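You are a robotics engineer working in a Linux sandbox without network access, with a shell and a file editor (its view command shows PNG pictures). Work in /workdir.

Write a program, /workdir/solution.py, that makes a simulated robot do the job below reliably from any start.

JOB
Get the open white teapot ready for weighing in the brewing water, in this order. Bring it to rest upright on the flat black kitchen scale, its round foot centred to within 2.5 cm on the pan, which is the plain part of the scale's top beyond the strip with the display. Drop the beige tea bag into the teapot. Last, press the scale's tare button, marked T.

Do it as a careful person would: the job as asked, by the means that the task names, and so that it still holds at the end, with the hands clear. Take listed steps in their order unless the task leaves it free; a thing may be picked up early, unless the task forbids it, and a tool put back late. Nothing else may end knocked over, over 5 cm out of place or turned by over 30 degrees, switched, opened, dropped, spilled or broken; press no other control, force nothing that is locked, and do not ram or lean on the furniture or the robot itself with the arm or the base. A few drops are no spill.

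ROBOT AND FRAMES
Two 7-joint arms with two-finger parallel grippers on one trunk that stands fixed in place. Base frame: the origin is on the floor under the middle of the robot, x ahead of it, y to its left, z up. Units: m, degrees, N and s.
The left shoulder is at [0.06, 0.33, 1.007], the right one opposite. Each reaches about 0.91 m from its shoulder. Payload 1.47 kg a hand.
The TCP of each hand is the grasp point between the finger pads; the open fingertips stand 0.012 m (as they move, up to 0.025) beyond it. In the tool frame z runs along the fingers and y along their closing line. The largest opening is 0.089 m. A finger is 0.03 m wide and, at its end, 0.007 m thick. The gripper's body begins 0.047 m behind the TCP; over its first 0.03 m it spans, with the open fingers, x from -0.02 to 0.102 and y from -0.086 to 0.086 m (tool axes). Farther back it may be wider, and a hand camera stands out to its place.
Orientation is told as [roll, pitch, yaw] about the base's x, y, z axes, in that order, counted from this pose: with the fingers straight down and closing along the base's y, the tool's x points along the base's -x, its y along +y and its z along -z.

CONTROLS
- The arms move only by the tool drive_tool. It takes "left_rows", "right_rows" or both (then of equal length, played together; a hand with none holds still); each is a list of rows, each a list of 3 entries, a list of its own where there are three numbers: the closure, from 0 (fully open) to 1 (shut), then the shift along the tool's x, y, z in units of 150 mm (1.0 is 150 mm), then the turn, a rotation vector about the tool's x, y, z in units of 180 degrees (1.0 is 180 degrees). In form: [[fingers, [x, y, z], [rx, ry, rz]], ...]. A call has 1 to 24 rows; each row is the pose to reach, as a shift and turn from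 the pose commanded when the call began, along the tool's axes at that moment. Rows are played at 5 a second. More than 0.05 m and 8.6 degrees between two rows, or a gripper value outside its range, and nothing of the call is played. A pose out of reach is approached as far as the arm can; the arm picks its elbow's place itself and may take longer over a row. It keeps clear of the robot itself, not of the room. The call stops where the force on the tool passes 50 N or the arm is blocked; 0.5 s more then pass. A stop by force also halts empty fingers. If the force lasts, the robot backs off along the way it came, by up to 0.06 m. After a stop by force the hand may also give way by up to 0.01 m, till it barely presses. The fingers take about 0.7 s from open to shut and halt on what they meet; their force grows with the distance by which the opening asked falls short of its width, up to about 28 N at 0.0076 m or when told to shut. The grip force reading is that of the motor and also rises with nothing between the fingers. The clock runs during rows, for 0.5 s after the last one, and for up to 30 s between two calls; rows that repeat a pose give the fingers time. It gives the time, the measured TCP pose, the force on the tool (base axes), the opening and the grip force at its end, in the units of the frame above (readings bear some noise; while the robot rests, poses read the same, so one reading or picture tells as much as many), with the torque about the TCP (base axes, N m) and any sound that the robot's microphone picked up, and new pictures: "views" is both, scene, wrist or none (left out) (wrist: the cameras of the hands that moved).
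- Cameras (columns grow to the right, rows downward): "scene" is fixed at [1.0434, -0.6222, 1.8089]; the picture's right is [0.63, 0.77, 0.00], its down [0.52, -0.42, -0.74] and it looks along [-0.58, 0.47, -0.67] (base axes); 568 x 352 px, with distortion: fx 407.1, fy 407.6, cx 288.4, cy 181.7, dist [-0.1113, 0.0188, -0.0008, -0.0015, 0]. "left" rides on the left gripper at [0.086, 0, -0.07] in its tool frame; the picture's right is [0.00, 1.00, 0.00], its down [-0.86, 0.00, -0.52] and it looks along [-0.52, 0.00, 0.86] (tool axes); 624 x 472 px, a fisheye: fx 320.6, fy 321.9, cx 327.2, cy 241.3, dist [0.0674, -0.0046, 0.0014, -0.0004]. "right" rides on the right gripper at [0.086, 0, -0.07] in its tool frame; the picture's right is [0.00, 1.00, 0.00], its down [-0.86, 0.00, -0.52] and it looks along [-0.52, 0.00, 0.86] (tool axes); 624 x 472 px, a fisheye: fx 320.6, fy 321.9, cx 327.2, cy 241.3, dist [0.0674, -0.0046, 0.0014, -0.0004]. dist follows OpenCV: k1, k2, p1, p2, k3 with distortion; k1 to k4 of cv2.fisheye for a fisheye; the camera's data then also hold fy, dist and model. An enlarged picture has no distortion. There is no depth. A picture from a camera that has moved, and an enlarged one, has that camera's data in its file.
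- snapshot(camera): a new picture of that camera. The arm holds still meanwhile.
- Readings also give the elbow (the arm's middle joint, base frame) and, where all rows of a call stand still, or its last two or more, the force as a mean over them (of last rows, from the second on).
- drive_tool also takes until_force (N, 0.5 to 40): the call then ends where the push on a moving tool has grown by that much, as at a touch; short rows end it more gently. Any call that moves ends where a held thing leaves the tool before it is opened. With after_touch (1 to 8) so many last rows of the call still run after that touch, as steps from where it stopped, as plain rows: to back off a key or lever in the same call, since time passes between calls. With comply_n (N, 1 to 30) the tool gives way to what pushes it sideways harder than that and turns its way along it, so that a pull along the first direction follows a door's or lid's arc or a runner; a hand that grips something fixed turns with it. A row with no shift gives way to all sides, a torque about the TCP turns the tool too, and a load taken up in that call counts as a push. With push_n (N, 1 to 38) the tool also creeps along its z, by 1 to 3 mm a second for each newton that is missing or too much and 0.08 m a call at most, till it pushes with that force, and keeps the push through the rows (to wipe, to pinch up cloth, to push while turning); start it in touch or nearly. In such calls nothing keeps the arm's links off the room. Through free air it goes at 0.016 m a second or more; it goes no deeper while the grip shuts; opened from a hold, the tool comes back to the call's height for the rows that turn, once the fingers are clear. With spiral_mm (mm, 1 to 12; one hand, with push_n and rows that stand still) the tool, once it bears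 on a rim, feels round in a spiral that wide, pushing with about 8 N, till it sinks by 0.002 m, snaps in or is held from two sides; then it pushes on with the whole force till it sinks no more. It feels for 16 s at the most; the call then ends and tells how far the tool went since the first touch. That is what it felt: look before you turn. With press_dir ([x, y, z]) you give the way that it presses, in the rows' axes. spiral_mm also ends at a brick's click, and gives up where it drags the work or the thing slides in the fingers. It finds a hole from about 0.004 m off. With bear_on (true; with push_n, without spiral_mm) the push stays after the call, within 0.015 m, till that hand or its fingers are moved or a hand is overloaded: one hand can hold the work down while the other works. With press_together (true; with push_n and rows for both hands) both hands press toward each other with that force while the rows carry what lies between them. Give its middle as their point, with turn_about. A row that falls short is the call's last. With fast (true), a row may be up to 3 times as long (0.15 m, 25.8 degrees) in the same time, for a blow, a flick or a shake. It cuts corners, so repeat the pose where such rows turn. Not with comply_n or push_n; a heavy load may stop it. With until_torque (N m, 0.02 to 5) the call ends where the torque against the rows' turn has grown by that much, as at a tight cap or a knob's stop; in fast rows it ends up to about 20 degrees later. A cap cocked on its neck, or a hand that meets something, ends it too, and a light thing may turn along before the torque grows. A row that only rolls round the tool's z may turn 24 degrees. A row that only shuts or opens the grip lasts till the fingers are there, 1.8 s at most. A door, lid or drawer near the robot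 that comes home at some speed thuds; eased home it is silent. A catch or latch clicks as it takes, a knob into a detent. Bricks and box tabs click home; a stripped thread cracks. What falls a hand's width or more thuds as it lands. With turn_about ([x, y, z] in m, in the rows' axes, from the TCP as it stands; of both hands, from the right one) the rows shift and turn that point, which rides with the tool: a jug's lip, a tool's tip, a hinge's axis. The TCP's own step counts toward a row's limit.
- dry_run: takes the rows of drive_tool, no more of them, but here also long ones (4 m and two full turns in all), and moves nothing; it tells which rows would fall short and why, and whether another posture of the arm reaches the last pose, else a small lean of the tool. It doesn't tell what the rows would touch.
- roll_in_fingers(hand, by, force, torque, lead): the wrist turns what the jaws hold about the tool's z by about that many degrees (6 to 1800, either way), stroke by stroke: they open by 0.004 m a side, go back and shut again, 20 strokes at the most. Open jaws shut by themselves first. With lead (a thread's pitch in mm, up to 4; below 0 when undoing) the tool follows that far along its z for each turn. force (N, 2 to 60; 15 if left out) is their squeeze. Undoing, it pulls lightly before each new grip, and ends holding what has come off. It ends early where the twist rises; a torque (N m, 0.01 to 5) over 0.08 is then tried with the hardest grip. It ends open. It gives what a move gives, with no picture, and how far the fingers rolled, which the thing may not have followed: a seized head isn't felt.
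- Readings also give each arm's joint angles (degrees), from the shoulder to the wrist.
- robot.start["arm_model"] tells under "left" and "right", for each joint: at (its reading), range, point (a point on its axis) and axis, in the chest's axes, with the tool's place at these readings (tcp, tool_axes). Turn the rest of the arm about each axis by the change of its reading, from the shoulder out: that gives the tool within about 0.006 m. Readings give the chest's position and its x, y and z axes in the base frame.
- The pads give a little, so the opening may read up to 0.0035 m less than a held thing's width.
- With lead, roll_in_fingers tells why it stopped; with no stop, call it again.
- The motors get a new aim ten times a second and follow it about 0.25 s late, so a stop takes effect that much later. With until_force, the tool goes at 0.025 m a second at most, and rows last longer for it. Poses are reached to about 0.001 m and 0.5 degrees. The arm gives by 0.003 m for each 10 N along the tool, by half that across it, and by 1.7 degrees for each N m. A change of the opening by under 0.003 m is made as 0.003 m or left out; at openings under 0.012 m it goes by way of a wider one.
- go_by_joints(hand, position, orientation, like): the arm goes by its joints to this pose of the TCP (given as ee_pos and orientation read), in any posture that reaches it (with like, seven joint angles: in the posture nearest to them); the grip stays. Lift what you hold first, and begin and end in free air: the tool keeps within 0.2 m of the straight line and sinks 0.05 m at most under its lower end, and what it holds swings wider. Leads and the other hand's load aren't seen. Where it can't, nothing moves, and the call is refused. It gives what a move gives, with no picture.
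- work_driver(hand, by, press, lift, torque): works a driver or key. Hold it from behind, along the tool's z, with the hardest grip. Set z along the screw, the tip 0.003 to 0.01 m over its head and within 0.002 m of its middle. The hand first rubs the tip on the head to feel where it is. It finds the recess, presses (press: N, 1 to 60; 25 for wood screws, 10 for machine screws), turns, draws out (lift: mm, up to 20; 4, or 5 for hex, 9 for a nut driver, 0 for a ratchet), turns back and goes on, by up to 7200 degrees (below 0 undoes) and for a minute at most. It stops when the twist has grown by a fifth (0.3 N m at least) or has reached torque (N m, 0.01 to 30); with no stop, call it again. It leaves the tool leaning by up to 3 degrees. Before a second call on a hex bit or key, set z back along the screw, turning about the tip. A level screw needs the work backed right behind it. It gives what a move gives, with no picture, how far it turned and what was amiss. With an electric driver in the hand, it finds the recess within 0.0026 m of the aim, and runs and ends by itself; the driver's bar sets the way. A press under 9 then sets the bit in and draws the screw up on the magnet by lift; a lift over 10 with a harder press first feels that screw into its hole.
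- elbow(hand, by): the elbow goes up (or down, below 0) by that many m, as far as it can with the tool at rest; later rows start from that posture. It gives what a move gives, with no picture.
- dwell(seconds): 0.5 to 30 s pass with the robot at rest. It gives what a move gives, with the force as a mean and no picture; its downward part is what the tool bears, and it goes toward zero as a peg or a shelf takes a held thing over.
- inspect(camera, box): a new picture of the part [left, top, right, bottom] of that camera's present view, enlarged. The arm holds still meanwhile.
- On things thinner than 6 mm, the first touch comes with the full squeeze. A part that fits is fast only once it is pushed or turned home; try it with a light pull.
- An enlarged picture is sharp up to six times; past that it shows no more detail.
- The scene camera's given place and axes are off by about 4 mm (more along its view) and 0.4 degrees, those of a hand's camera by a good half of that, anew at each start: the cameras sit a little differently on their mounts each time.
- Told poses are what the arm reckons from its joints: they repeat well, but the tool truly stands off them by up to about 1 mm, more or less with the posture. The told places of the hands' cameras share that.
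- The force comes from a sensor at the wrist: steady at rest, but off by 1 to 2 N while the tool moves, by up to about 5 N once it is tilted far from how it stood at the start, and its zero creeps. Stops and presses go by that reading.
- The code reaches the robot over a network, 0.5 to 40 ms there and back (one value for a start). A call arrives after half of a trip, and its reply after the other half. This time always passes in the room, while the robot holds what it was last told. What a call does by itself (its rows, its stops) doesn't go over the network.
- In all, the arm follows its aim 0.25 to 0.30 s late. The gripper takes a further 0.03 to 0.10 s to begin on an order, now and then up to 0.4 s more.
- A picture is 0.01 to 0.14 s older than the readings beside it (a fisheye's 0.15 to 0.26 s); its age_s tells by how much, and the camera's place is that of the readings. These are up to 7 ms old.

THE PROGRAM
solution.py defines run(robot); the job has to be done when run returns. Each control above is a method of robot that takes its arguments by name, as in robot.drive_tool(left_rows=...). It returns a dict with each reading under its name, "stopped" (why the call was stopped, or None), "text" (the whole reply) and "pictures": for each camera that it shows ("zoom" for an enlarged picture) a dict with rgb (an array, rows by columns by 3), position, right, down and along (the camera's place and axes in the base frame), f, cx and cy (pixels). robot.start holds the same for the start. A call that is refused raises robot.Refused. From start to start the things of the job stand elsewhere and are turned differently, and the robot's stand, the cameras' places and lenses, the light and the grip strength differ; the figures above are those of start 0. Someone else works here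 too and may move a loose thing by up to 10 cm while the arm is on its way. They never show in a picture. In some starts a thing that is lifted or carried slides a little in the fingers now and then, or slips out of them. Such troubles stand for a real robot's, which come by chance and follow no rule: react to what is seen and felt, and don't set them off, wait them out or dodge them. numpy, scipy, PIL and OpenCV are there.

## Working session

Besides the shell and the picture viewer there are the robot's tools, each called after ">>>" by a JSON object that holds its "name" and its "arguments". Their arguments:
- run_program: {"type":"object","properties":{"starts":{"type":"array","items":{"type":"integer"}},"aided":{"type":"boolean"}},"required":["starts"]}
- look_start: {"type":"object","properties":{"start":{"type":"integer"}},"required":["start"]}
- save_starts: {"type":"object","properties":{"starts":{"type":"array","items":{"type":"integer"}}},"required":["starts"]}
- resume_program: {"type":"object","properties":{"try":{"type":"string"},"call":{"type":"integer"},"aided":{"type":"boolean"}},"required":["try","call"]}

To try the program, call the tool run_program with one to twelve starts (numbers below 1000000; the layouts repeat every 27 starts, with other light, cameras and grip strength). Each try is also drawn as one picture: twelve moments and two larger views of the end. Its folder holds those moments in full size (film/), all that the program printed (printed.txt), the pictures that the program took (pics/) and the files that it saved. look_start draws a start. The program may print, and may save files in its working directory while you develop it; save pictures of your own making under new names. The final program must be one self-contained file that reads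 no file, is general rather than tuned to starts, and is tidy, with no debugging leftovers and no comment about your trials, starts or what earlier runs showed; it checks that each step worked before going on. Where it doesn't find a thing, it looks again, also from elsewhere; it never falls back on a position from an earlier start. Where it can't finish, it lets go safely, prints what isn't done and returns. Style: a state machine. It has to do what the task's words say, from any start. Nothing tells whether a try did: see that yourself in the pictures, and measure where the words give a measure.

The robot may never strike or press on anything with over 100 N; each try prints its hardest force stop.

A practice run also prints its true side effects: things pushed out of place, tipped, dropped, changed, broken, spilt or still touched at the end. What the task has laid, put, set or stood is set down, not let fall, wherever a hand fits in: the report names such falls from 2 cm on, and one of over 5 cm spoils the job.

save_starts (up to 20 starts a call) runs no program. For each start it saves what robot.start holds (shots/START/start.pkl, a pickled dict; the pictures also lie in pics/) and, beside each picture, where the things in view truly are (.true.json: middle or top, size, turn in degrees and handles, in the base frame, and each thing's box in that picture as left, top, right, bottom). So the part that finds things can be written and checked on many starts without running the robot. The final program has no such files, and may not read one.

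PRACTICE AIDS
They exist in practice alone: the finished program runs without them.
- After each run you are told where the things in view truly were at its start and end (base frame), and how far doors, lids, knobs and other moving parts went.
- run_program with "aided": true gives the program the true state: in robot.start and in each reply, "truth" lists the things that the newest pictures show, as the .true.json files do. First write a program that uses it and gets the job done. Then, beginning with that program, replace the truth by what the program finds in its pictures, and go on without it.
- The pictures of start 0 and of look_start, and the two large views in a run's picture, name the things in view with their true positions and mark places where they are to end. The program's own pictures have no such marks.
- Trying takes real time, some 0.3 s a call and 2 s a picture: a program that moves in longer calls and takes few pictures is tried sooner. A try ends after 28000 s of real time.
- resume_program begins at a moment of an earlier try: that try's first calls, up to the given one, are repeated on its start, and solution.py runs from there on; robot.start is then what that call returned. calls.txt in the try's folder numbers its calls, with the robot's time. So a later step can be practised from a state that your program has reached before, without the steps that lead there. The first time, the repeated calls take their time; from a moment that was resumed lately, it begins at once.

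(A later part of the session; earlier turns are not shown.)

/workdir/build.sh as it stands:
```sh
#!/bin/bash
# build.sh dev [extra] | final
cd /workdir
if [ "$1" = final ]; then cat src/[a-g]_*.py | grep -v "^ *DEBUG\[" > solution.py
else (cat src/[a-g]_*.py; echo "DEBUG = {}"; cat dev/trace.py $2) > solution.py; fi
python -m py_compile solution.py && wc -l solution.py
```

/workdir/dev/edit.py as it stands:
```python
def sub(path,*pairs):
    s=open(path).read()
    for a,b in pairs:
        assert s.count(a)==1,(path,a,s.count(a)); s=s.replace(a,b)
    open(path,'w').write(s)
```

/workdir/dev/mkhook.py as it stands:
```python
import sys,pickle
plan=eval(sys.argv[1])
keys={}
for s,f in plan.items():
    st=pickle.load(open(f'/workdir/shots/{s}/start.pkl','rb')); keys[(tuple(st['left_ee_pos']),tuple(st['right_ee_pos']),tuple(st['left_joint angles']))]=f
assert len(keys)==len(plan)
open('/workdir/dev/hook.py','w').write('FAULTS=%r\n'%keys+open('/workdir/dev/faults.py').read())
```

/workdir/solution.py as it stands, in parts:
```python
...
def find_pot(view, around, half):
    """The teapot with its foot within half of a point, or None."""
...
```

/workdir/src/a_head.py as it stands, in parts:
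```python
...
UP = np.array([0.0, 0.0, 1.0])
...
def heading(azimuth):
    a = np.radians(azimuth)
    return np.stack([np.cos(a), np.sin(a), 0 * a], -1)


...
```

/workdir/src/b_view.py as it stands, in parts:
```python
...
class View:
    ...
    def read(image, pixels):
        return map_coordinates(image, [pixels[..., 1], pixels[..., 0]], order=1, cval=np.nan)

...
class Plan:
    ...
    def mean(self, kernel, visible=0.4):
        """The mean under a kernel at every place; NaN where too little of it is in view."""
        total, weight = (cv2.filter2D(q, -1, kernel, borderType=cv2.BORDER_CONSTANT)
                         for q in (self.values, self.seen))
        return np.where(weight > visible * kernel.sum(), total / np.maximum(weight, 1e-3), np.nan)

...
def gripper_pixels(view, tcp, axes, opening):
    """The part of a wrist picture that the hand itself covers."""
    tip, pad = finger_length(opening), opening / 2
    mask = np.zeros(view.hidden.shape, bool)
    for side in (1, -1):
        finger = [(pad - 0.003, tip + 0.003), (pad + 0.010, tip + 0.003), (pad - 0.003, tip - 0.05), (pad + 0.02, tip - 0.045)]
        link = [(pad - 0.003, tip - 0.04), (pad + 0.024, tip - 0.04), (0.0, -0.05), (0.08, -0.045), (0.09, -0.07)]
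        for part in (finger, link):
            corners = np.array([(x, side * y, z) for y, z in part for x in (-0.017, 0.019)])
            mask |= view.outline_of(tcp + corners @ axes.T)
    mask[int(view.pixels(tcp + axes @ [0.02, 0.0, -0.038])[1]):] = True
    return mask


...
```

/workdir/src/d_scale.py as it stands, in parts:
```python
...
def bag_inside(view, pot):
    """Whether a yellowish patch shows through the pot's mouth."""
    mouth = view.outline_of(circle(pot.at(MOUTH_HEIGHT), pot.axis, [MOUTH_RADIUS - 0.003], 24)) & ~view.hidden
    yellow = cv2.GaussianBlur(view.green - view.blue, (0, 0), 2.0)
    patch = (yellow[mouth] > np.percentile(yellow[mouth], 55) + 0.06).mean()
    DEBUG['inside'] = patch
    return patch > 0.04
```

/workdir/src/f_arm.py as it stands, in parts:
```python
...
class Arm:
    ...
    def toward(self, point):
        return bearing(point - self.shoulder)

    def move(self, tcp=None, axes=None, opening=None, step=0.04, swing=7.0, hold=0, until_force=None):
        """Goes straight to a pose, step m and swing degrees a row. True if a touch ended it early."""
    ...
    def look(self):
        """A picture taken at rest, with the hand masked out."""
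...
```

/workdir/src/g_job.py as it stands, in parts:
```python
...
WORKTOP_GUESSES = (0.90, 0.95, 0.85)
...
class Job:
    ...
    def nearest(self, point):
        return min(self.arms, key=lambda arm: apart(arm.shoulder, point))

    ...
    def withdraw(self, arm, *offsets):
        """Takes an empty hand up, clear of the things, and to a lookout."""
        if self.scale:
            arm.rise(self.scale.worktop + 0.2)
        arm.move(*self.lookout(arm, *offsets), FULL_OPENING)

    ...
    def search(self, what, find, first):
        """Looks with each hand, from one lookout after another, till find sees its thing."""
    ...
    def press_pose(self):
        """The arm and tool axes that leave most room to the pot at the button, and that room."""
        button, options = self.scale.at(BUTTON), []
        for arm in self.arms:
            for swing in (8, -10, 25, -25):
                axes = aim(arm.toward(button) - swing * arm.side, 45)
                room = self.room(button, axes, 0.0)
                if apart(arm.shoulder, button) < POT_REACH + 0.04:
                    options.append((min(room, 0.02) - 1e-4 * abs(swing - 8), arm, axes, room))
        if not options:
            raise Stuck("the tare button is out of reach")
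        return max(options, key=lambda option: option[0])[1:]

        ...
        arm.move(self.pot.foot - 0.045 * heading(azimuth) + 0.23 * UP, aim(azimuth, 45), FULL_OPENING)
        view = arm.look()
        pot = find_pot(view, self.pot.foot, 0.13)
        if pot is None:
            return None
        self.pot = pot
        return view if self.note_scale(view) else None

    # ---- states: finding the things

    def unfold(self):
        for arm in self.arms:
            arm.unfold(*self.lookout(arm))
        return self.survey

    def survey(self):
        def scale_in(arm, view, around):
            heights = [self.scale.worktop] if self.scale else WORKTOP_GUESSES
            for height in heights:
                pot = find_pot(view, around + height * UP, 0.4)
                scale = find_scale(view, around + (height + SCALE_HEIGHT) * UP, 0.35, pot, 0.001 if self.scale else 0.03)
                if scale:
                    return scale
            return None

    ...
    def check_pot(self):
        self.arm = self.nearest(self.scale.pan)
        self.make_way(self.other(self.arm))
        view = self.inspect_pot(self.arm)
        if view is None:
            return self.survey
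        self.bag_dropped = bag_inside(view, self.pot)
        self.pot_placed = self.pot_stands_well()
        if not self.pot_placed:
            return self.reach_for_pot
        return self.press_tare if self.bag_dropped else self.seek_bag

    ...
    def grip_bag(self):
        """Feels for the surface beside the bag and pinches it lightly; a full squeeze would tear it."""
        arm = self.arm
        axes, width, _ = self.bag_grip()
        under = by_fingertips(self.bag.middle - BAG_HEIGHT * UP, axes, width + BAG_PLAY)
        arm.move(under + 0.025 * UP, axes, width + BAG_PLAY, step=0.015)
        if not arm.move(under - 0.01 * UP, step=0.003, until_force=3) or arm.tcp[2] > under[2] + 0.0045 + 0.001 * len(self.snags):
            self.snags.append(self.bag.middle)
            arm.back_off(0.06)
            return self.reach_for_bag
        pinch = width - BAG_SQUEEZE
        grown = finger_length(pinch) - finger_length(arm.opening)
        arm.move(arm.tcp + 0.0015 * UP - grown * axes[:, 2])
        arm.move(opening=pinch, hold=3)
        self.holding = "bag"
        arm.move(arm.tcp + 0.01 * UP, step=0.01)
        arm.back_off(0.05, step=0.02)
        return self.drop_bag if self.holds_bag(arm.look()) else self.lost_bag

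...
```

```bash
cd /workdir && python - <<'E'
import sys; sys.path.insert(0,'dev')
from edit import sub
sub('src/d_scale.py',("55) + 0.06).mean()","55) + 0.05).mean()"))
sub('src/g_job.py',
("        self.bag_dropped = bag_inside(view, self.pot)\n",
 "        self.bag_dropped = self.bag is not None and (bag_inside(view, self.pot) or self.peer_into_pot())\n"),
("""    # ---- states: finding the things
""",'''    def peer_into_pot(self):
        """A second look for the bag, from farther over the pot's mouth."""
        self.arm.move(self.arm.tcp + 0.035 * heading(self.arm.toward(self.pot.foot)))
        return bag_inside(self.arm.look(), self.pot)

    # ---- states: finding the things
'''),
("""        if not arm.move(under - 0.01 * UP, step=0.003, until_force=3) or arm.tcp[2] > under[2] + 0.0045 + 0.001 * len(self.snags):
""","""        touched = arm.move(under - 0.01 * UP, step=0.003, until_force=3)
        if not touched or arm.tcp[2] > under[2] + 0.0045 + 0.001 * len(self.snags):
"""))
E
python dev/mkhook.py "{0:('bag',4,0.4),3:('bag',2,0.5),5:('bag',3,0.6)}" && ./build.sh dev dev/hook.py; awk 'length>120{print FILENAME": "FNR": "length}' src/*.py; python -m pyflakes --version; python -m flake8 --version; python -m pylint --version
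```

```text
1274 solution.py
src/b_view.py: 136: 127
src/d_scale.py: 134: 136
src/g_job.py: 168: 121
src/g_job.py: 176: 121
python3.13: No module named pyflakes
python3.13: No module named flake8
python3.13: No module named pylint
```

>>> {"name": "run_program", "arguments": {"starts": [0,3,5]}}

```text
start 0: the program ran to its end; ended at 199 s after 147 calls; force stops 0; side effects: none; picture: runs/022_start0/film.png
truly, at the start (base frame, m): teapot middle [0.719, -0.074, 0.969], turned -180.0 degrees; kitchen scale pan top [0.778, 0.13, 0.928], turned -92.0 degrees; tea bag middle [0.7, 0.32, 0.915]; kitchen scale tare button middle [0.672, 0.078, 0.929], slid to -0.0 (shut 0.0, open 0.002)
truly, at the end (base frame, m): teapot middle [0.78, 0.127, 0.987], turned 179.0 degrees; kitchen scale pan top [0.778, 0.13, 0.928], turned -92.0 degrees; tea bag middle [0.768, 0.131, 0.941]; teapot top [0.777, 0.127, 0.936], turned 179.0 degrees; kitchen scale tare button middle [0.672, 0.078, 0.929], slid to -0.0 (shut 0.0, open 0.002); large cup button middle [0.788, 0.344, 1.09], slid to -0.0 (shut 0.0, open 0.002); small cup button middle [0.788, 0.37, 1.09], slid to -0.0 (shut 0.0, open 0.002); power button middle [0.788, 0.452, 1.09], slid to -0.0 (shut 0.0, open 0.002); coffee machine lid middle [0.842, 0.4, 1.145], turned to -0.0 degrees (shut 0.0, open 100.0); kitchen scale middle [0.76, 0.13, 0.919], turned -92.0 degrees; dishwasher program dial middle [0.641, 0.194, 0.777], turned to 0.0 degrees (shut 0.0, open 240.0)
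truly, parts that move: kitchen scale tare button slides from 0 (shut) to 2 (open) mm: -0 at the start, -0 to 0.7 on the way, -0 at the end; large cup button slides from 0 (shut) to 2 (open) mm: -0 at the start, -0 to -0 on the way, -0 at the end; small cup button slides from 0 (shut) to 2 (open) mm: -0 at the start, -0 to -0 on the way, -0 at the end; coffee machine lid turns from 0 (shut) to 100 (open) degrees: -0 at the start, -0 to -0 on the way, -0 at the end; dishwasher program dial turns from 0 (shut) to 240 (open) degrees: 0 at the start, 0 to 0 on the way, 0 at the end; power button slides from 0 (shut) to 2 (open) mm: -0 at the start, -0 to -0 on the way, -0 at the end; microwave power dial turns from 0 (shut) to 180 (open) degrees: 180 at the start, 180 to 180 on the way, 180 at the end; microwave timer dial turns from 0 (shut) to 300 (open) degrees: 0 at the start, 0 to 0 on the way, 0 at the end
survey reach_for_pot grip_pot carry_pot check_pot seek_bag reach_for_bag grip_bag drop_bag check_pot seek_bag reach_for_bag free_bag check_pot seek_bag reach_for_bag grip_bag drop_bag check_pot press_tare
fault ('bag', 4, 0.4)
heard 139 click
Done: teapot centred on the scale; tea bag in the teapot; tare pressed

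start 3: the program ran to its end; ended at 252 s after 179 calls; force stops 0; side effects: none; picture: runs/022_start3/film.png
truly, at the start (base frame, m): teapot middle [0.72, -0.161, 0.969], turned -180.0 degrees; kitchen scale pan top [0.778, 0.13, 0.928], turned -92.0 degrees; tea bag middle [0.7, 0.32, 0.915]; kitchen scale tare button middle [0.672, 0.078, 0.929], slid to -0.0 (shut 0.0, open 0.002)
truly, at the end (base frame, m): teapot middle [0.783, 0.128, 0.987], turned 178.0 degrees; kitchen scale pan top [0.778, 0.13, 0.928], turned -92.0 degrees; tea bag middle [0.769, 0.129, 0.941]; teapot top [0.779, 0.128, 0.936], turned 178.0 degrees; kitchen scale tare button middle [0.672, 0.078, 0.929], slid to -0.0 (shut 0.0, open 0.002); large cup button middle [0.788, 0.344, 1.09], slid to -0.0 (shut 0.0, open 0.002); small cup button middle [0.788, 0.37, 1.09], slid to -0.0 (shut 0.0, open 0.002); power button middle [0.788, 0.452, 1.09], slid to -0.0 (shut 0.0, open 0.002); coffee machine lid middle [0.842, 0.4, 1.145], turned to -0.0 degrees (shut 0.0, open 100.0); kitchen scale middle [0.76, 0.13, 0.919], turned -92.0 degrees; dishwasher program dial middle [0.641, 0.194, 0.777], turned to 0.0 degrees (shut 0.0, open 240.0)
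truly, parts that move: kitchen scale tare button slides from 0 (shut) to 2 (open) mm: -0 at the start, -0 to 1.5 on the way, -0 at the end; large cup button slides from 0 (shut) to 2 (open) mm: -0 at the start, -0 to -0 on the way, -0 at the end; small cup button slides from 0 (shut) to 2 (open) mm: -0 at the start, -0 to -0 on the way, -0 at the end; power button slides from 0 (shut) to 2 (open) mm: -0 at the start, -0 to -0 on the way, -0 at the end; coffee machine lid turns from 0 (shut) to 100 (open) degrees: -0 at the start, -0 to -0 on the way, -0 at the end; dishwasher program dial turns from 0 (shut) to 240 (open) degrees: 0 at the start, 0 to 0 on the way, 0 at the end; microwave power dial turns from 0 (shut) to 180 (open) degrees: 180 at the start, 180 to 180 on the way, 180 at the end; microwave timer dial turns from 0 (shut) to 300 (open) degrees: 0 at the start, 0 to 0 on the way, 0 at the end
survey reach_for_pot grip_pot carry_pot reach_for_pot reach_for_pot grip_pot carry_pot reach_for_pot grip_pot carry_pot check_pot seek_bag reach_for_bag grip_bag drop_bag lost_bag check_pot seek_bag reach_for_bag grip_bag drop_bag check_pot press_tare
fault ('bag', 2, 0.5)
The tea bag isn't in the fingers.
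heard 171 click
Done: teapot centred on the scale; tea bag in the teapot; tare pressed

start 5: the program ran to its end; ended at 170 s after 125 calls; force stops 0; side effects: none; picture: runs/022_start5/film.png
truly, at the start (base frame, m): teapot middle [0.674, -0.016, 0.969], turned -180.0 degrees; kitchen scale pan top [0.728, 0.18, 0.928], turned -92.0 degrees; tea bag middle [0.65, 0.37, 0.915]; kitchen scale tare button middle [0.622, 0.128, 0.929], slid to -0.0 (shut 0.0, open 0.002)
truly, at the end (base frame, m): teapot middle [0.733, 0.181, 0.987], turned -179.0 degrees; kitchen scale pan top [0.728, 0.18, 0.928], turned -92.0 degrees; tea bag middle [0.72, 0.18, 0.941]; teapot top [0.729, 0.181, 0.936], turned -179.0 degrees; kitchen scale tare button middle [0.622, 0.128, 0.929], slid to -0.0 (shut 0.0, open 0.002); large cup button middle [0.738, 0.394, 1.09], slid to -0.0 (shut 0.0, open 0.002); small cup button middle [0.738, 0.42, 1.09], slid to -0.0 (shut 0.0, open 0.002); kitchen scale middle [0.71, 0.18, 0.919], turned -92.0 degrees; coffee machine lid middle [0.792, 0.45, 1.145], turned to -0.0 degrees (shut 0.0, open 100.0); power button middle [0.738, 0.502, 1.09], slid to -0.0 (shut 0.0, open 0.002); dishwasher program dial middle [0.591, 0.244, 0.777], turned to 0.0 degrees (shut 0.0, open 240.0)
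truly, parts that move: kitchen scale tare button slides from 0 (shut) to 2 (open) mm: -0 at the start, -0 to 1.5 on the way, -0 at the end; large cup button slides from 0 (shut) to 2 (open) mm: -0 at the start, -0 to -0 on the way, -0 at the end; small cup button slides from 0 (shut) to 2 (open) mm: -0 at the start, -0 to -0 on the way, -0 at the end; coffee machine lid turns from 0 (shut) to 100 (open) degrees: -0 at the start, -0 to -0 on the way, -0 at the end; power button slides from 0 (shut) to 2 (open) mm: -0 at the start, -0 to -0 on the way, -0 at the end; dishwasher program dial turns from 0 (shut) to 240 (open) degrees: 0 at the start, 0 to 0 on the way, 0 at the end; microwave power dial turns from 0 (shut) to 180 (open) degrees: 180 at the start, 180 to 180 on the way, 180 at the end; microwave timer dial turns from 0 (shut) to 300 (open) degrees: 0 at the start, 0 to 0 on the way, 0 at the end
survey reach_for_pot grip_pot carry_pot check_pot seek_bag reach_for_bag grip_bag drop_bag lost_bag check_pot seek_bag reach_for_bag grip_bag drop_bag check_pot press_tare
fault ('bag', 3, 0.6)
The tea bag isn't in the fingers.
heard 117 click
Done: teapot centred on the scale; tea bag in the teapot; tare pressed
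```

```bash
cd /workdir && python - <<'E'
import sys; sys.path.insert(0,'dev')
from edit import sub
sub('src/g_job.py',
("""            heights = [self.scale.worktop] if self.scale else WORKTOP_GUESSES
""","""            heights, slack = ([self.scale.worktop], 0.001) if self.scale else (WORKTOP_GUESSES, 0.03)
"""),
("0.35, pot, 0.001 if self.scale else 0.03)","0.35, pot, slack)"),
("""        for arm in self.arms:
            self.withdraw(arm)
        self.scale = self.search("scale", scale_in, self.arms[1])
        self.pot = self.search("teapot", lambda arm, view, around: find_pot(view, around + self.scale.worktop * UP, 0.4),
                               self.nearest(self.pot.foot) if self.pot else self.arms[0])
""","""        def pot_in(arm, view, around):
            return find_pot(view, around + self.scale.worktop * UP, 0.4)

        for arm in self.arms:
            self.withdraw(arm)
        self.scale = self.search("scale", scale_in, self.arms[1])
        self.pot = self.search("teapot", pot_in, self.nearest(self.pot.foot) if self.pot else self.arms[0])
"""))
sub('src/b_view.py',
("""        finger = [(pad - 0.003, tip + 0.003), (pad + 0.010, tip + 0.003), (pad - 0.003, tip - 0.05), (pad + 0.02, tip - 0.045)]
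""","""        finger = [(pad - 0.003, tip + 0.003), (pad + 0.010, tip + 0.003),
                  (pad - 0.003, tip - 0.05), (pad + 0.02, tip - 0.045)]
"""))
E
./build.sh final && grep -n -i "debug\|hook\|fault\|open(\|pickle\|truth\|trial\|start [0-9]" solution.py; awk 'length>120{print FNR": "length}' solution.py
python - <<'E'
import ast,re,collections
src=open('/workdir/solution.py').read(); t=ast.parse(src)
defs=set()
for n in ast.walk(t):
    if isinstance(n,(ast.FunctionDef,ast.ClassDef)): defs.add(n.name)
    if isinstance(n,ast.Name) and isinstance(n.ctx,ast.Store): defs.add(n.id)
    if isinstance(n,ast.Attribute) and isinstance(n.ctx,ast.Store): defs.add(n.attr)
    if isinstance(n,ast.alias): defs.add(n.asname or n.name)
uses=collections.Counter()
for n in ast.walk(t):
    if isinstance(n,ast.Name) and isinstance(n.ctx,ast.Load): uses[n.id]+=1
    if isinstance(n,ast.Attribute) and isinstance(n.ctx,ast.Load): uses[n.attr]+=1
print('unused:',[d for d in defs if not uses[d]])
import builtins
args={a.arg for n in ast.walk(t) if isinstance(n,ast.arguments) for a in n.args+n.kwonlyargs+[x for x in (n.vararg,n.kwarg) if x]}
exc={n.name for n in ast.walk(t) if isinstance(n,ast.ExceptHandler)}
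print('undefined:',{n.id for n in ast.walk(t) if isinstance(n,ast.Name) and n.id not in defs|args|exc and not hasattr(builtins,n.id)})
# unused locals / params per function
for f in ast.walk(t):
    if isinstance(f,ast.FunctionDef):
        loads={n.id for n in ast.walk(f) if isinstance(n,ast.Name) and isinstance(n.ctx,ast.Load)}
        st={n.id for n in ast.walk(f) if isinstance(n,ast.Name) and isinstance(n.ctx,ast.Store)}|{a.arg for a in f.args.args}
        u=st-loads-{'_','self'}
        if u: print(f.name,u)
E
grep -n "#" solution.py | grep -v "# ----"
```

```text
1177 solution.py
unused: ['__init__', '_']
undefined: set()
scale_in {'arm'}
pot_in {'arm'}
16:# Teapot: a ball with a round mouth. Heights count from its foot.
19:# Handle and spout, as (radius, height), are alike enough to be treated as one pair of limbs.
24:# Scale: places on its top, from the pan's middle, away from the display and to the left.
431:        # Seen from aside, the dark wall and its shadow draw the first guess toward the eye.
648:WRIST_HEIGHT = 0.38  # over the pot's foot as it is gripped; a leaning pot takes the wrist along
```

>>> {"name": "run_program", "arguments": {"starts": [40,41,42,43,44,45,46,47,48,49,50,51]}}

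```text
start 40: the program ran to its end; ended at 128 s after 89 calls; force stops 0; side effects: none; picture: runs/023_start40/film.png
truly, at the start (base frame, m): teapot middle [0.667, -0.118, 0.969], turned -180.0 degrees; kitchen scale pan top [0.728, 0.13, 0.928], turned -92.0 degrees; tea bag middle [0.65, 0.32, 0.915]; kitchen scale tare button middle [0.622, 0.078, 0.929], slid to -0.0 (shut 0.0, open 0.002)
truly, at the end (base frame, m): teapot middle [0.732, 0.129, 0.987], turned -179.0 degrees; kitchen scale pan top [0.728, 0.13, 0.928], turned -92.0 degrees; tea bag middle [0.718, 0.129, 0.941]; teapot top [0.728, 0.129, 0.936], turned -179.0 degrees; kitchen scale tare button middle [0.622, 0.078, 0.929], slid to -0.0 (shut 0.0, open 0.002); large cup button middle [0.738, 0.344, 1.09], slid to -0.0 (shut 0.0, open 0.002); small cup button middle [0.738, 0.37, 1.09], slid to -0.0 (shut 0.0, open 0.002); coffee machine lid middle [0.792, 0.4, 1.145], turned to -0.0 degrees (shut 0.0, open 100.0); power button middle [0.738, 0.452, 1.09], slid to -0.0 (shut 0.0, open 0.002); kitchen scale middle [0.71, 0.13, 0.919], turned -92.0 degrees; drip tray middle [0.804, 0.4, 0.936], turned -90.0 degrees; dishwasher program dial middle [0.591, 0.194, 0.777], turned to 0.0 degrees (shut 0.0, open 240.0)
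truly, parts that move: kitchen scale tare button slides from 0 (shut) to 2 (open) mm: -0 at the start, -0 to 1.2 on the way, -0 at the end; large cup button slides from 0 (shut) to 2 (open) mm: -0 at the start, -0 to -0 on the way, -0 at the end; small cup button slides from 0 (shut) to 2 (open) mm: -0 at the start, -0 to -0 on the way, -0 at the end; power button slides from 0 (shut) to 2 (open) mm: -0 at the start, -0 to -0 on the way, -0 at the end; coffee machine lid turns from 0 (shut) to 100 (open) degrees: -0 at the start, -0 to -0 on the way, -0 at the end; dishwasher program dial turns from 0 (shut) to 240 (open) degrees: 0 at the start, 0 to 0 on the way, 0 at the end; microwave power dial turns from 0 (shut) to 180 (open) degrees: 180 at the start, 180 to 180 on the way, 180 at the end; microwave timer dial turns from 0 (shut) to 300 (open) degrees: 0 at the start, 0 to 0 on the way, 0 at the end
Done: teapot centred on the scale; tea bag in the teapot; tare pressed

start 41: the program ran to its end; ended at 126 s after 89 calls; force stops 0; side effects: none; picture: runs/023_start41/film.png
truly, at the start (base frame, m): teapot middle [0.669, -0.049, 0.969], turned -180.0 degrees; kitchen scale pan top [0.728, 0.179, 0.928], turned -92.0 degrees; tea bag middle [0.65, 0.37, 0.915]; kitchen scale tare button middle [0.622, 0.128, 0.929], slid to -0.0 (shut 0.0, open 0.002)
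truly, at the end (base frame, m): teapot middle [0.731, 0.182, 0.987], turned 178.0 degrees; kitchen scale pan top [0.728, 0.179, 0.928], turned -92.0 degrees; tea bag middle [0.718, 0.188, 0.941]; teapot top [0.727, 0.183, 0.936], turned 178.0 degrees; kitchen scale tare button middle [0.622, 0.128, 0.929], slid to -0.0 (shut 0.0, open 0.002); large cup button middle [0.738, 0.394, 1.09], slid to -0.0 (shut 0.0, open 0.002); small cup button middle [0.738, 0.42, 1.09], slid to -0.0 (shut 0.0, open 0.002); kitchen scale middle [0.71, 0.18, 0.919], turned -92.0 degrees; coffee machine lid middle [0.792, 0.45, 1.145], turned to -0.0 degrees (shut 0.0, open 100.0); power button middle [0.738, 0.502, 1.09], slid to -0.0 (shut 0.0, open 0.002); dishwasher program dial middle [0.591, 0.244, 0.777], turned to 0.0 degrees (shut 0.0, open 240.0); dishwasher power button middle [0.6, 0.304, 0.771], slid to -0.0 (shut 0.0, open 0.002)
truly, parts that move: kitchen scale tare button slides from 0 (shut) to 2 (open) mm: -0 at the start, -0 to 1.5 on the way, -0 at the end; large cup button slides from 0 (shut) to 2 (open) mm: -0 at the start, -0 to -0 on the way, -0 at the end; small cup button slides from 0 (shut) to 2 (open) mm: -0 at the start, -0 to -0 on the way, -0 at the end; coffee machine lid turns from 0 (shut) to 100 (open) degrees: -0 at the start, -0 to -0 on the way, -0 at the end; power button slides from 0 (shut) to 2 (open) mm: -0 at the start, -0 to -0 on the way, -0 at the end; dishwasher program dial turns from 0 (shut) to 240 (open) degrees: 0 at the start, 0 to 0 on the way, 0 at the end; dishwasher power button slides from 0 (shut) to 2 (open) mm: -0 at the start, -0 to -0 on the way, -0 at the end; microwave power dial turns from 0 (shut) to 180 (open) degrees: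 180 at the start, 180 to 180 on the way, 180 at the end
Done: teapot centred on the scale; tea bag in the teapot; tare pressed

start 42: the program ran to its end; ended at 126 s after 89 calls; force stops 0; side effects: none; picture: runs/023_start42/film.png
truly, at the start (base frame, m): teapot middle [0.67, -0.058, 0.969], turned -180.0 degrees; kitchen scale pan top [0.728, 0.179, 0.928], turned -92.0 degrees; tea bag middle [0.65, 0.37, 0.915]; kitchen scale tare button middle [0.622, 0.128, 0.929], slid to -0.0 (shut 0.0, open 0.002)
truly, at the end (base frame, m): teapot middle [0.735, 0.175, 0.987], turned 180.0 degrees; kitchen scale pan top [0.728, 0.179, 0.928], turned -92.0 degrees; tea bag middle [0.723, 0.175, 0.941]; teapot top [0.731, 0.175, 0.936], turned 180.0 degrees; kitchen scale tare button middle [0.622, 0.128, 0.929], slid to -0.0 (shut 0.0, open 0.002); large cup button middle [0.738, 0.394, 1.09], slid to -0.0 (shut 0.0, open 0.002); small cup button middle [0.738, 0.42, 1.09], slid to -0.0 (shut 0.0, open 0.002); kitchen scale middle [0.71, 0.18, 0.919], turned -92.0 degrees; coffee machine lid middle [0.792, 0.45, 1.145], turned to -0.0 degrees (shut 0.0, open 100.0); power button middle [0.738, 0.502, 1.09], slid to -0.0 (shut 0.0, open 0.002); dishwasher program dial middle [0.591, 0.244, 0.777], turned to 0.0 degrees (shut 0.0, open 240.0)
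truly, parts that move: kitchen scale tare button slides from 0 (shut) to 2 (open) mm: -0 at the start, -0 to 1.1 on the way, -0 at the end; large cup button slides from 0 (shut) to 2 (open) mm: -0 at the start, -0 to -0 on the way, -0 at the end; small cup button slides from 0 (shut) to 2 (open) mm: -0 at the start, -0 to -0 on the way, -0 at the end; coffee machine lid turns from 0 (shut) to 100 (open) degrees: -0 at the start, -0 to -0 on the way, -0 at the end; power button slides from 0 (shut) to 2 (open) mm: -0 at the start, -0 to -0 on the way, -0 at the end; dishwasher program dial turns from 0 (shut) to 240 (open) degrees: 0 at the start, 0 to 0 on the way, 0 at the end; microwave power dial turns from 0 (shut) to 180 (open) degrees: 180 at the start, 180 to 180 on the way, 180 at the end; microwave timer dial turns from 0 (shut) to 300 (open) degrees: 0 at the start, 0 to 0 on the way, 0 at the end
Done: teapot centred on the scale; tea bag in the teapot; tare pressed

start 43: the program ran to its end; ended at 131 s after 89 calls; force stops 0; side effects: none; picture: runs/023_start43/film.png
truly, at the start (base frame, m): teapot middle [0.676, -0.017, 0.969], turned -180.0 degrees; kitchen scale pan top [0.728, 0.179, 0.928], turned -92.0 degrees; tea bag middle [0.65, 0.37, 0.915]
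truly, at the end (base frame, m): teapot middle [0.733, 0.182, 0.987], turned -180.0 degrees; kitchen scale pan top [0.728, 0.179, 0.928], turned -92.0 degrees; tea bag middle [0.721, 0.193, 0.941]; teapot top [0.729, 0.182, 0.936], turned -180.0 degrees; kitchen scale tare button middle [0.622, 0.128, 0.929], slid to -0.0 (shut 0.0, open 0.002); large cup button middle [0.738, 0.394, 1.09], slid to -0.0 (shut 0.0, open 0.002); small cup button middle [0.738, 0.42, 1.09], slid to -0.0 (shut 0.0, open 0.002); kitchen scale middle [0.71, 0.18, 0.919], turned -92.0 degrees; coffee machine lid middle [0.792, 0.45, 1.145], turned to -0.0 degrees (shut 0.0, open 100.0); power button middle [0.738, 0.502, 1.09], slid to -0.0 (shut 0.0, open 0.002); dishwasher program dial middle [0.591, 0.244, 0.777], turned to 0.0 degrees (shut 0.0, open 240.0)
truly, parts that move: large cup button slides from 0 (shut) to 2 (open) mm: -0 at the start, -0 to -0 on the way, -0 at the end; small cup button slides from 0 (shut) to 2 (open) mm: -0 at the start, -0 to -0 on the way, -0 at the end; coffee machine lid turns from 0 (shut) to 100 (open) degrees: -0 at the start, -0 to -0 on the way, -0 at the end; power button slides from 0 (shut) to 2 (open) mm: -0 at the start, -0 to -0 on the way, -0 at the end; dishwasher program dial turns from 0 (shut) to 240 (open) degrees: 0 at the start, 0 to 0 on the way, 0 at the end; kitchen scale tare button slides from 0 (shut) to 2 (open) mm: -0 at the start, -0 to 1.6 on the way, -0 at the end; microwave power dial turns from 0 (shut) to 180 (open) degrees: 180 at the start, 180 to 180 on the way, 180 at the end; microwave timer dial turns from 0 (shut) to 300 (open) degrees: 0 at the start, 0 to 0 on the way, 0 at the end
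Done: teapot centred on the scale; tea bag in the teapot; tare pressed

start 44: the program ran to its end; ended at 128 s after 89 calls; force stops 0; side effects: none; picture: runs/023_start44/film.png
truly, at the start (base frame, m): teapot middle [0.667, -0.113, 0.969], turned -180.0 degrees; kitchen scale pan top [0.728, 0.129, 0.928], turned -92.0 degrees; tea bag middle [0.65, 0.32, 0.915]; kitchen scale tare button middle [0.622, 0.078, 0.929], slid to -0.0 (shut 0.0, open 0.002)
truly, at the end (base frame, m): teapot middle [0.733, 0.129, 0.987], turned 179.0 degrees; kitchen scale pan top [0.728, 0.129, 0.928], turned -92.0 degrees; tea bag middle [0.723, 0.129, 0.941]; teapot top [0.729, 0.129, 0.936], turned 179.0 degrees; kitchen scale tare button middle [0.622, 0.078, 0.929], slid to -0.0 (shut 0.0, open 0.002); large cup button middle [0.738, 0.344, 1.09], slid to -0.0 (shut 0.0, open 0.002); small cup button middle [0.738, 0.37, 1.09], slid to -0.0 (shut 0.0, open 0.002); power button middle [0.738, 0.452, 1.09], slid to -0.0 (shut 0.0, open 0.002); coffee machine lid middle [0.792, 0.4, 1.145], turned to -0.0 degrees (shut 0.0, open 100.0); kitchen scale middle [0.71, 0.13, 0.919], turned -92.0 degrees; drip tray middle [0.804, 0.4, 0.936], turned -90.0 degrees; dishwasher program dial middle [0.591, 0.194, 0.777], turned to 0.0 degrees (shut 0.0, open 240.0)
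truly, parts that move: kitchen scale tare button slides from 0 (shut) to 2 (open) mm: -0 at the start, -0 to 1 on the way, -0 at the end; large cup button slides from 0 (shut) to 2 (open) mm: -0 at the start, -0 to -0 on the way, -0 at the end; small cup button slides from 0 (shut) to 2 (open) mm: -0 at the start, -0 to -0 on the way, -0 at the end; power button slides from 0 (shut) to 2 (open) mm: -0 at the start, -0 to -0 on the way, -0 at the end; coffee machine lid turns from 0 (shut) to 100 (open) degrees: -0 at the start, -0 to -0 on the way, -0 at the end; dishwasher program dial turns from 0 (shut) to 240 (open) degrees: 0 at the start, 0 to 0 on the way, 0 at the end; microwave power dial turns from 0 (shut) to 180 (open) degrees: 180 at the start, 180 to 180 on the way, 180 at the end; microwave timer dial turns from 0 (shut) to 300 (open) degrees: 0 at the start, 0 to 0 on the way, 0 at the end
Done: teapot centred on the scale; tea bag in the teapot; tare pressed

start 45: the program ran to its end; ended at 122 s after 89 calls; force stops 0; side effects: none; picture: runs/023_start45/film.png
truly, at the start (base frame, m): teapot middle [0.668, -0.05, 0.969], turned -180.0 degrees; kitchen scale pan top [0.728, 0.179, 0.928], turned -92.0 degrees; tea bag middle [0.65, 0.37, 0.915]; teapot top [0.664, -0.05, 0.918], turned -180.0 degrees; kitchen scale tare button middle [0.622, 0.128, 0.929], slid to -0.0 (shut 0.0, open 0.002)
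truly, at the end (base frame, m): teapot middle [0.73, 0.179, 0.987], turned 180.0 degrees; kitchen scale pan top [0.728, 0.179, 0.928], turned -92.0 degrees; tea bag middle [0.718, 0.182, 0.941]; teapot top [0.726, 0.179, 0.936], turned 180.0 degrees; kitchen scale tare button middle [0.622, 0.128, 0.929], slid to -0.0 (shut 0.0, open 0.002); large cup button middle [0.738, 0.394, 1.09], slid to -0.0 (shut 0.0, open 0.002); small cup button middle [0.738, 0.42, 1.09], slid to -0.0 (shut 0.0, open 0.002); kitchen scale middle [0.71, 0.18, 0.919], turned -92.0 degrees; coffee machine lid middle [0.792, 0.45, 1.145], turned to -0.0 degrees (shut 0.0, open 100.0); power button middle [0.738, 0.502, 1.09], slid to -0.0 (shut 0.0, open 0.002); dishwasher program dial middle [0.591, 0.244, 0.777], turned to 0.0 degrees (shut 0.0, open 240.0)
truly, parts that move: kitchen scale tare button slides from 0 (shut) to 2 (open) mm: -0 at the start, -0 to 1.5 on the way, -0 at the end; large cup button slides from 0 (shut) to 2 (open) mm: -0 at the start, -0 to -0 on the way, -0 at the end; small cup button slides from 0 (shut) to 2 (open) mm: -0 at the start, -0 to -0 on the way, -0 at the end; coffee machine lid turns from 0 (shut) to 100 (open) degrees: -0 at the start, -0 to -0 on the way, -0 at the end; power button slides from 0 (shut) to 2 (open) mm: -0 at the start, -0 to -0 on the way, -0 at the end; dishwasher program dial turns from 0 (shut) to 240 (open) degrees: 0 at the start, 0 to 0 on the way, 0 at the end; microwave power dial turns from 0 (shut) to 180 (open) degrees: 180 at the start, 180 to 180 on the way, 180 at the end; microwave timer dial turns from 0 (shut) to 300 (open) degrees: 0 at the start, 0 to 0 on the way, 0 at the end
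Done: teapot centred on the scale; tea bag in the teapot; tare pressed

start 46: the program ran to its end; ended at 128 s after 89 calls; force stops 0; side effects: none; picture: runs/023_start46/film.png
truly, at the start (base frame, m): teapot middle [0.625, -0.16, 0.969], turned -180.0 degrees; kitchen scale pan top [0.678, 0.129, 0.928], turned -92.0 degrees; tea bag middle [0.6, 0.32, 0.915]; kitchen scale tare button middle [0.572, 0.078, 0.929], slid to -0.0 (shut 0.0, open 0.002)
truly, at the end (base frame, m): teapot middle [0.684, 0.127, 0.987], turned 179.0 degrees; kitchen scale pan top [0.678, 0.129, 0.928], turned -92.0 degrees; tea bag middle [0.672, 0.131, 0.941]; teapot top [0.68, 0.127, 0.936], turned 179.0 degrees; kitchen scale tare button middle [0.572, 0.078, 0.929], slid to -0.0 (shut 0.0, open 0.002); large cup button middle [0.688, 0.344, 1.09], slid to -0.0 (shut 0.0, open 0.002); small cup button middle [0.688, 0.37, 1.09], slid to -0.0 (shut 0.0, open 0.002); coffee machine lid middle [0.742, 0.4, 1.145], turned to -0.0 degrees (shut 0.0, open 100.0); power button middle [0.688, 0.452, 1.09], slid to -0.0 (shut 0.0, open 0.002); kitchen scale middle [0.66, 0.13, 0.919], turned -92.0 degrees; drip tray middle [0.754, 0.4, 0.936], turned -90.0 degrees; pod coffee machine middle [0.862, 0.4, 1.029], turned -90.0 degrees
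truly, parts that move: kitchen scale tare button slides from 0 (shut) to 2 (open) mm: -0 at the start, -0 to 0.6 on the way, -0 at the end; large cup button slides from 0 (shut) to 2 (open) mm: -0 at the start, -0 to -0 on the way, -0 at the end; small cup button slides from 0 (shut) to 2 (open) mm: -0 at the start, -0 to -0 on the way, -0 at the end; coffee machine lid turns from 0 (shut) to 100 (open) degrees: -0 at the start, -0 to -0 on the way, -0 at the end; power button slides from 0 (shut) to 2 (open) mm: -0 at the start, -0 to -0 on the way, -0 at the end; dishwasher program dial turns from 0 (shut) to 240 (open) degrees: 0 at the start, 0 to 0 on the way, 0 at the end; microwave power dial turns from 0 (shut) to 180 (open) degrees: 180 at the start, 180 to 180 on the way, 180 at the end; microwave timer dial turns from 0 (shut) to 300 (open) degrees: 0 at the start, 0 to 0 on the way, 0 at the end
Done: teapot centred on the scale; tea bag in the teapot; tare pressed

start 47: the program ran to its end; ended at 132 s after 89 calls; force stops 0; side effects: none; picture: runs/023_start47/film.png
truly, at the start (base frame, m): teapot middle [0.621, -0.11, 0.969], turned -180.0 degrees; kitchen scale pan top [0.678, 0.179, 0.928], turned -92.0 degrees; tea bag middle [0.6, 0.37, 0.915]; kitchen scale tare button middle [0.572, 0.128, 0.929], slid to -0.0 (shut 0.0, open 0.002)
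truly, at the end (base frame, m): teapot middle [0.679, 0.18, 0.987], turned -178.0 degrees; kitchen scale pan top [0.678, 0.179, 0.928], turned -92.0 degrees; tea bag middle [0.664, 0.183, 0.941]; teapot top [0.675, 0.18, 0.936], turned -178.0 degrees; kitchen scale tare button middle [0.572, 0.128, 0.929], slid to -0.0 (shut 0.0, open 0.002); large cup button middle [0.688, 0.394, 1.09], slid to -0.0 (shut 0.0, open 0.002); small cup button middle [0.688, 0.42, 1.09], slid to -0.0 (shut 0.0, open 0.002); coffee machine lid middle [0.742, 0.45, 1.145], turned to -0.0 degrees (shut 0.0, open 100.0); kitchen scale middle [0.66, 0.18, 0.919], turned -92.0 degrees; power button middle [0.688, 0.502, 1.09], slid to -0.0 (shut 0.0, open 0.002); drip tray middle [0.754, 0.45, 0.936], turned -90.0 degrees; pod coffee machine middle [0.862, 0.45, 1.029], turned -90.0 degrees
truly, parts that move: kitchen scale tare button slides from 0 (shut) to 2 (open) mm: -0 at the start, -0 to 1.2 on the way, -0 at the end; large cup button slides from 0 (shut) to 2 (open) mm: -0 at the start, -0 to -0 on the way, -0 at the end; small cup button slides from 0 (shut) to 2 (open) mm: -0 at the start, -0 to -0 on the way, -0 at the end; coffee machine lid turns from 0 (shut) to 100 (open) degrees: -0 at the start, -0 to -0 on the way, -0 at the end; power button slides from 0 (shut) to 2 (open) mm: -0 at the start, -0 to -0 on the way, -0 at the end; dishwasher program dial turns from 0 (shut) to 240 (open) degrees: 0 at the start, 0 to 0 on the way, 0 at the end; microwave power dial turns from 0 (shut) to 180 (open) degrees: 180 at the start, 180 to 180 on the way, 180 at the end; microwave timer dial turns from 0 (shut) to 300 (open) degrees: 0 at the start, 0 to 0 on the way, 0 at the end
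Done: teapot centred on the scale; tea bag in the teapot; tare pressed

start 48: the program ran to its end; ended at 122 s after 89 calls; force stops 0; side effects: none; picture: runs/023_start48/film.png
truly, at the start (base frame, m): teapot middle [0.622, -0.151, 0.969], turned -180.0 degrees; kitchen scale pan top [0.678, 0.13, 0.928], turned -92.0 degrees; tea bag middle [0.6, 0.32, 0.915]; kitchen scale tare button middle [0.572, 0.078, 0.929], slid to -0.0 (shut 0.0, open 0.002)
truly, at the end (base frame, m): teapot middle [0.684, 0.13, 0.987], turned -177.0 degrees; kitchen scale pan top [0.678, 0.13, 0.928], turned -92.0 degrees; tea bag middle [0.675, 0.132, 0.941]; teapot top [0.68, 0.13, 0.936], turned -177.0 degrees; kitchen scale tare button middle [0.572, 0.078, 0.929], slid to -0.0 (shut 0.0, open 0.002); large cup button middle [0.688, 0.344, 1.09], slid to -0.0 (shut 0.0, open 0.002); small cup button middle [0.688, 0.37, 1.09], slid to -0.0 (shut 0.0, open 0.002); coffee machine lid middle [0.742, 0.4, 1.145], turned to -0.0 degrees (shut 0.0, open 100.0); power button middle [0.688, 0.452, 1.09], slid to -0.0 (shut 0.0, open 0.002); kitchen scale middle [0.66, 0.13, 0.919], turned -92.0 degrees; drip tray middle [0.754, 0.4, 0.936], turned -90.0 degrees; pod coffee machine middle [0.862, 0.4, 1.029], turned -90.0 degrees
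truly, parts that move: kitchen scale tare button slides from 0 (shut) to 2 (open) mm: -0 at the start, -0 to 0.9 on the way, -0 at the end; large cup button slides from 0 (shut) to 2 (open) mm: -0 at the start, -0 to -0 on the way, -0 at the end; small cup button slides from 0 (shut) to 2 (open) mm: -0 at the start, -0 to -0 on the way, -0 at the end; coffee machine lid turns from 0 (shut) to 100 (open) degrees: -0 at the start, -0 to -0 on the way, -0 at the end; power button slides from 0 (shut) to 2 (open) mm: -0 at the start, -0 to -0 on the way, -0 at the end; dishwasher program dial turns from 0 (shut) to 240 (open) degrees: 0 at the start, 0 to 0 on the way, 0 at the end; microwave power dial turns from 0 (shut) to 180 (open) degrees: 180 at the start, 180 to 180 on the way, 180 at the end; microwave timer dial turns from 0 (shut) to 300 (open) degrees: 0 at the start, 0 to 0 on the way, 0 at the end
Done: teapot centred on the scale; tea bag in the teapot; tare pressed

start 49: the program ran to its end; ended at 164 s after 114 calls; force stops 0; side effects: none; picture: runs/023_start49/film.png
truly, at the start (base frame, m): teapot middle [0.725, -0.212, 0.969], turned -180.0 degrees; kitchen scale pan top [0.778, 0.129, 0.928], turned -92.0 degrees; tea bag middle [0.7, 0.32, 0.915]; kitchen scale tare button middle [0.672, 0.078, 0.929], slid to -0.0 (shut 0.0, open 0.002)
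truly, at the end (base frame, m): teapot middle [0.781, 0.131, 0.987], turned 179.0 degrees; kitchen scale pan top [0.778, 0.129, 0.928], turned -92.0 degrees; tea bag middle [0.771, 0.136, 0.941]; teapot top [0.778, 0.131, 0.936], turned 179.0 degrees; kitchen scale tare button middle [0.672, 0.078, 0.929], slid to -0.0 (shut 0.0, open 0.002); large cup button middle [0.788, 0.344, 1.09], slid to -0.0 (shut 0.0, open 0.002); small cup button middle [0.788, 0.37, 1.09], slid to -0.0 (shut 0.0, open 0.002); power button middle [0.788, 0.452, 1.09], slid to -0.0 (shut 0.0, open 0.002); coffee machine lid middle [0.842, 0.4, 1.145], turned to -0.0 degrees (shut 0.0, open 100.0); kitchen scale middle [0.76, 0.13, 0.919], turned -92.0 degrees; dishwasher program dial middle [0.641, 0.194, 0.777], turned to 0.0 degrees (shut 0.0, open 240.0)
truly, parts that move: kitchen scale tare button slides from 0 (shut) to 2 (open) mm: -0 at the start, -0 to 1.3 on the way, -0 at the end; large cup button slides from 0 (shut) to 2 (open) mm: -0 at the start, -0 to -0 on the way, -0 at the end; small cup button slides from 0 (shut) to 2 (open) mm: -0 at the start, -0 to -0 on the way, -0 at the end; coffee machine lid turns from 0 (shut) to 100 (open) degrees: -0 at the start, -0 to -0 on the way, -0 at the end; dishwasher program dial turns from 0 (shut) to 240 (open) degrees: 0 at the start, 0 to 0 on the way, 0 at the end; power button slides from 0 (shut) to 2 (open) mm: -0 at the start, -0 to -0 on the way, -0 at the end; microwave power dial turns from 0 (shut) to 180 (open) degrees: 180 at the start, 180 to 180 on the way, 180 at the end; microwave timer dial turns from 0 (shut) to 300 (open) degrees: 0 at the start, 0 to 0 on the way, 0 at the end
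Done: teapot centred on the scale; tea bag in the teapot; tare pressed

start 50: the program ran to its end; ended at 128 s after 89 calls; force stops 0; side effects: none; picture: runs/023_start50/film.png
truly, at the start (base frame, m): teapot middle [0.668, -0.02, 0.969], turned -180.0 degrees; kitchen scale pan top [0.728, 0.179, 0.928], turned -92.0 degrees; tea bag middle [0.65, 0.37, 0.915]; kitchen scale tare button middle [0.622, 0.128, 0.929], slid to -0.0 (shut 0.0, open 0.002)
truly, at the end (base frame, m): teapot middle [0.732, 0.179, 0.987], turned 179.0 degrees; kitchen scale pan top [0.728, 0.179, 0.928], turned -92.0 degrees; tea bag middle [0.723, 0.18, 0.941]; teapot top [0.729, 0.179, 0.936], turned 179.0 degrees; kitchen scale tare button middle [0.622, 0.128, 0.929], slid to -0.0 (shut 0.0, open 0.002); large cup button middle [0.738, 0.394, 1.09], slid to -0.0 (shut 0.0, open 0.002); small cup button middle [0.738, 0.42, 1.09], slid to -0.0 (shut 0.0, open 0.002); kitchen scale middle [0.71, 0.18, 0.919], turned -92.0 degrees; coffee machine lid middle [0.792, 0.45, 1.145], turned to -0.0 degrees (shut 0.0, open 100.0); power button middle [0.738, 0.502, 1.09], slid to -0.0 (shut 0.0, open 0.002); dishwasher program dial middle [0.591, 0.244, 0.777], turned to 0.0 degrees (shut 0.0, open 240.0)
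truly, parts that move: kitchen scale tare button slides from 0 (shut) to 2 (open) mm: -0 at the start, -0 to 1.4 on the way, -0 at the end; large cup button slides from 0 (shut) to 2 (open) mm: -0 at the start, -0 to -0 on the way, -0 at the end; small cup button slides from 0 (shut) to 2 (open) mm: -0 at the start, -0 to -0 on the way, -0 at the end; coffee machine lid turns from 0 (shut) to 100 (open) degrees: -0 at the start, -0 to -0 on the way, -0 at the end; power button slides from 0 (shut) to 2 (open) mm: -0 at the start, -0 to -0 on the way, -0 at the end; dishwasher program dial turns from 0 (shut) to 240 (open) degrees: 0 at the start, 0 to 0 on the way, 0 at the end; microwave power dial turns from 0 (shut) to 180 (open) degrees: 180 at the start, 180 to 180 on the way, 180 at the end; microwave timer dial turns from 0 (shut) to 300 (open) degrees: 0 at the start, 0 to 0 on the way, 0 at the end
Done: teapot centred on the scale; tea bag in the teapot; tare pressed

start 51: the program ran to its end; ended at 131 s after 96 calls; force stops 0; side effects: none; picture: runs/023_start51/film.png
truly, at the start (base frame, m): teapot middle [0.674, 0.004, 0.969], turned -180.0 degrees; kitchen scale pan top [0.728, 0.18, 0.928], turned -92.0 degrees; tea bag middle [0.65, 0.37, 0.915]; teapot top [0.67, 0.004, 0.918], turned -180.0 degrees; kitchen scale tare button middle [0.622, 0.128, 0.929], slid to -0.0 (shut 0.0, open 0.002)
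truly, at the end (base frame, m): teapot middle [0.732, 0.179, 0.987], turned 180.0 degrees; kitchen scale pan top [0.728, 0.18, 0.928], turned -92.0 degrees; tea bag middle [0.719, 0.178, 0.941]; teapot top [0.729, 0.179, 0.936], turned 180.0 degrees; kitchen scale tare button middle [0.622, 0.128, 0.929], slid to -0.0 (shut 0.0, open 0.002); large cup button middle [0.738, 0.394, 1.09], slid to -0.0 (shut 0.0, open 0.002); small cup button middle [0.738, 0.42, 1.09], slid to -0.0 (shut 0.0, open 0.002); kitchen scale middle [0.71, 0.18, 0.919], turned -92.0 degrees; coffee machine lid middle [0.792, 0.45, 1.145], turned to -0.0 degrees (shut 0.0, open 100.0); power button middle [0.738, 0.502, 1.09], slid to -0.0 (shut 0.0, open 0.002); dishwasher program dial middle [0.591, 0.244, 0.777], turned to 0.0 degrees (shut 0.0, open 240.0)
truly, parts that move: kitchen scale tare button slides from 0 (shut) to 2 (open) mm: -0 at the start, -0 to 1.3 on the way, -0 at the end; large cup button slides from 0 (shut) to 2 (open) mm: -0 at the start, -0 to -0 on the way, -0 at the end; small cup button slides from 0 (shut) to 2 (open) mm: -0 at the start, -0 to -0 on the way, -0 at the end; coffee machine lid turns from 0 (shut) to 100 (open) degrees: -0 at the start, -0 to -0 on the way, -0 at the end; power button slides from 0 (shut) to 2 (open) mm: -0 at the start, -0 to -0 on the way, -0 at the end; dishwasher program dial turns from 0 (shut) to 240 (open) degrees: 0 at the start, 0 to 0 on the way, 0 at the end; microwave power dial turns from 0 (shut) to 180 (open) degrees: 180 at the start, 180 to 180 on the way, 180 at the end; microwave timer dial turns from 0 (shut) to 300 (open) degrees: 0 at the start, 0 to 0 on the way, 0 at the end
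Done: teapot centred on the scale; tea bag in the teapot; tare pressed
```

```bash
cd /workdir && ls runs/023_start40/film | tail -5; python - <<'E'
import glob
from PIL import Image, ImageDraw
ims=[]
for s in range(40,52):
    f=Image.open(f'/workdir/runs/023_start{s}/film.png').convert('RGB')
    a=f.crop((0,600,640,1000)).resize((400,250),Image.LANCZOS)
    p=sorted(glob.glob(f'/workdir/runs/023_start{s}/pics/*.png'))[-1]
    b=Image.open(p).convert('RGB').crop((130,60,500,400)).resize((272,250),Image.LANCZOS)
    m=Image.new('RGB',(672,250)); m.paste(a,(0,0)); m.paste(b,(400,0)); ImageDraw.Draw(m).text((3,3),str(s),fill=(255,0,0)); ims.append(m)
M=Image.new('RGB',(672*3,250*4))
for i,m in enumerate(ims): M.paste(m,((i%3)*672,(i//3)*250))
M.save('/workdir/pics/ends23.png')
E
```

```text
07_81s.png
08_92s.png
09_103s.png
10_116s.png
11_128s.png
```

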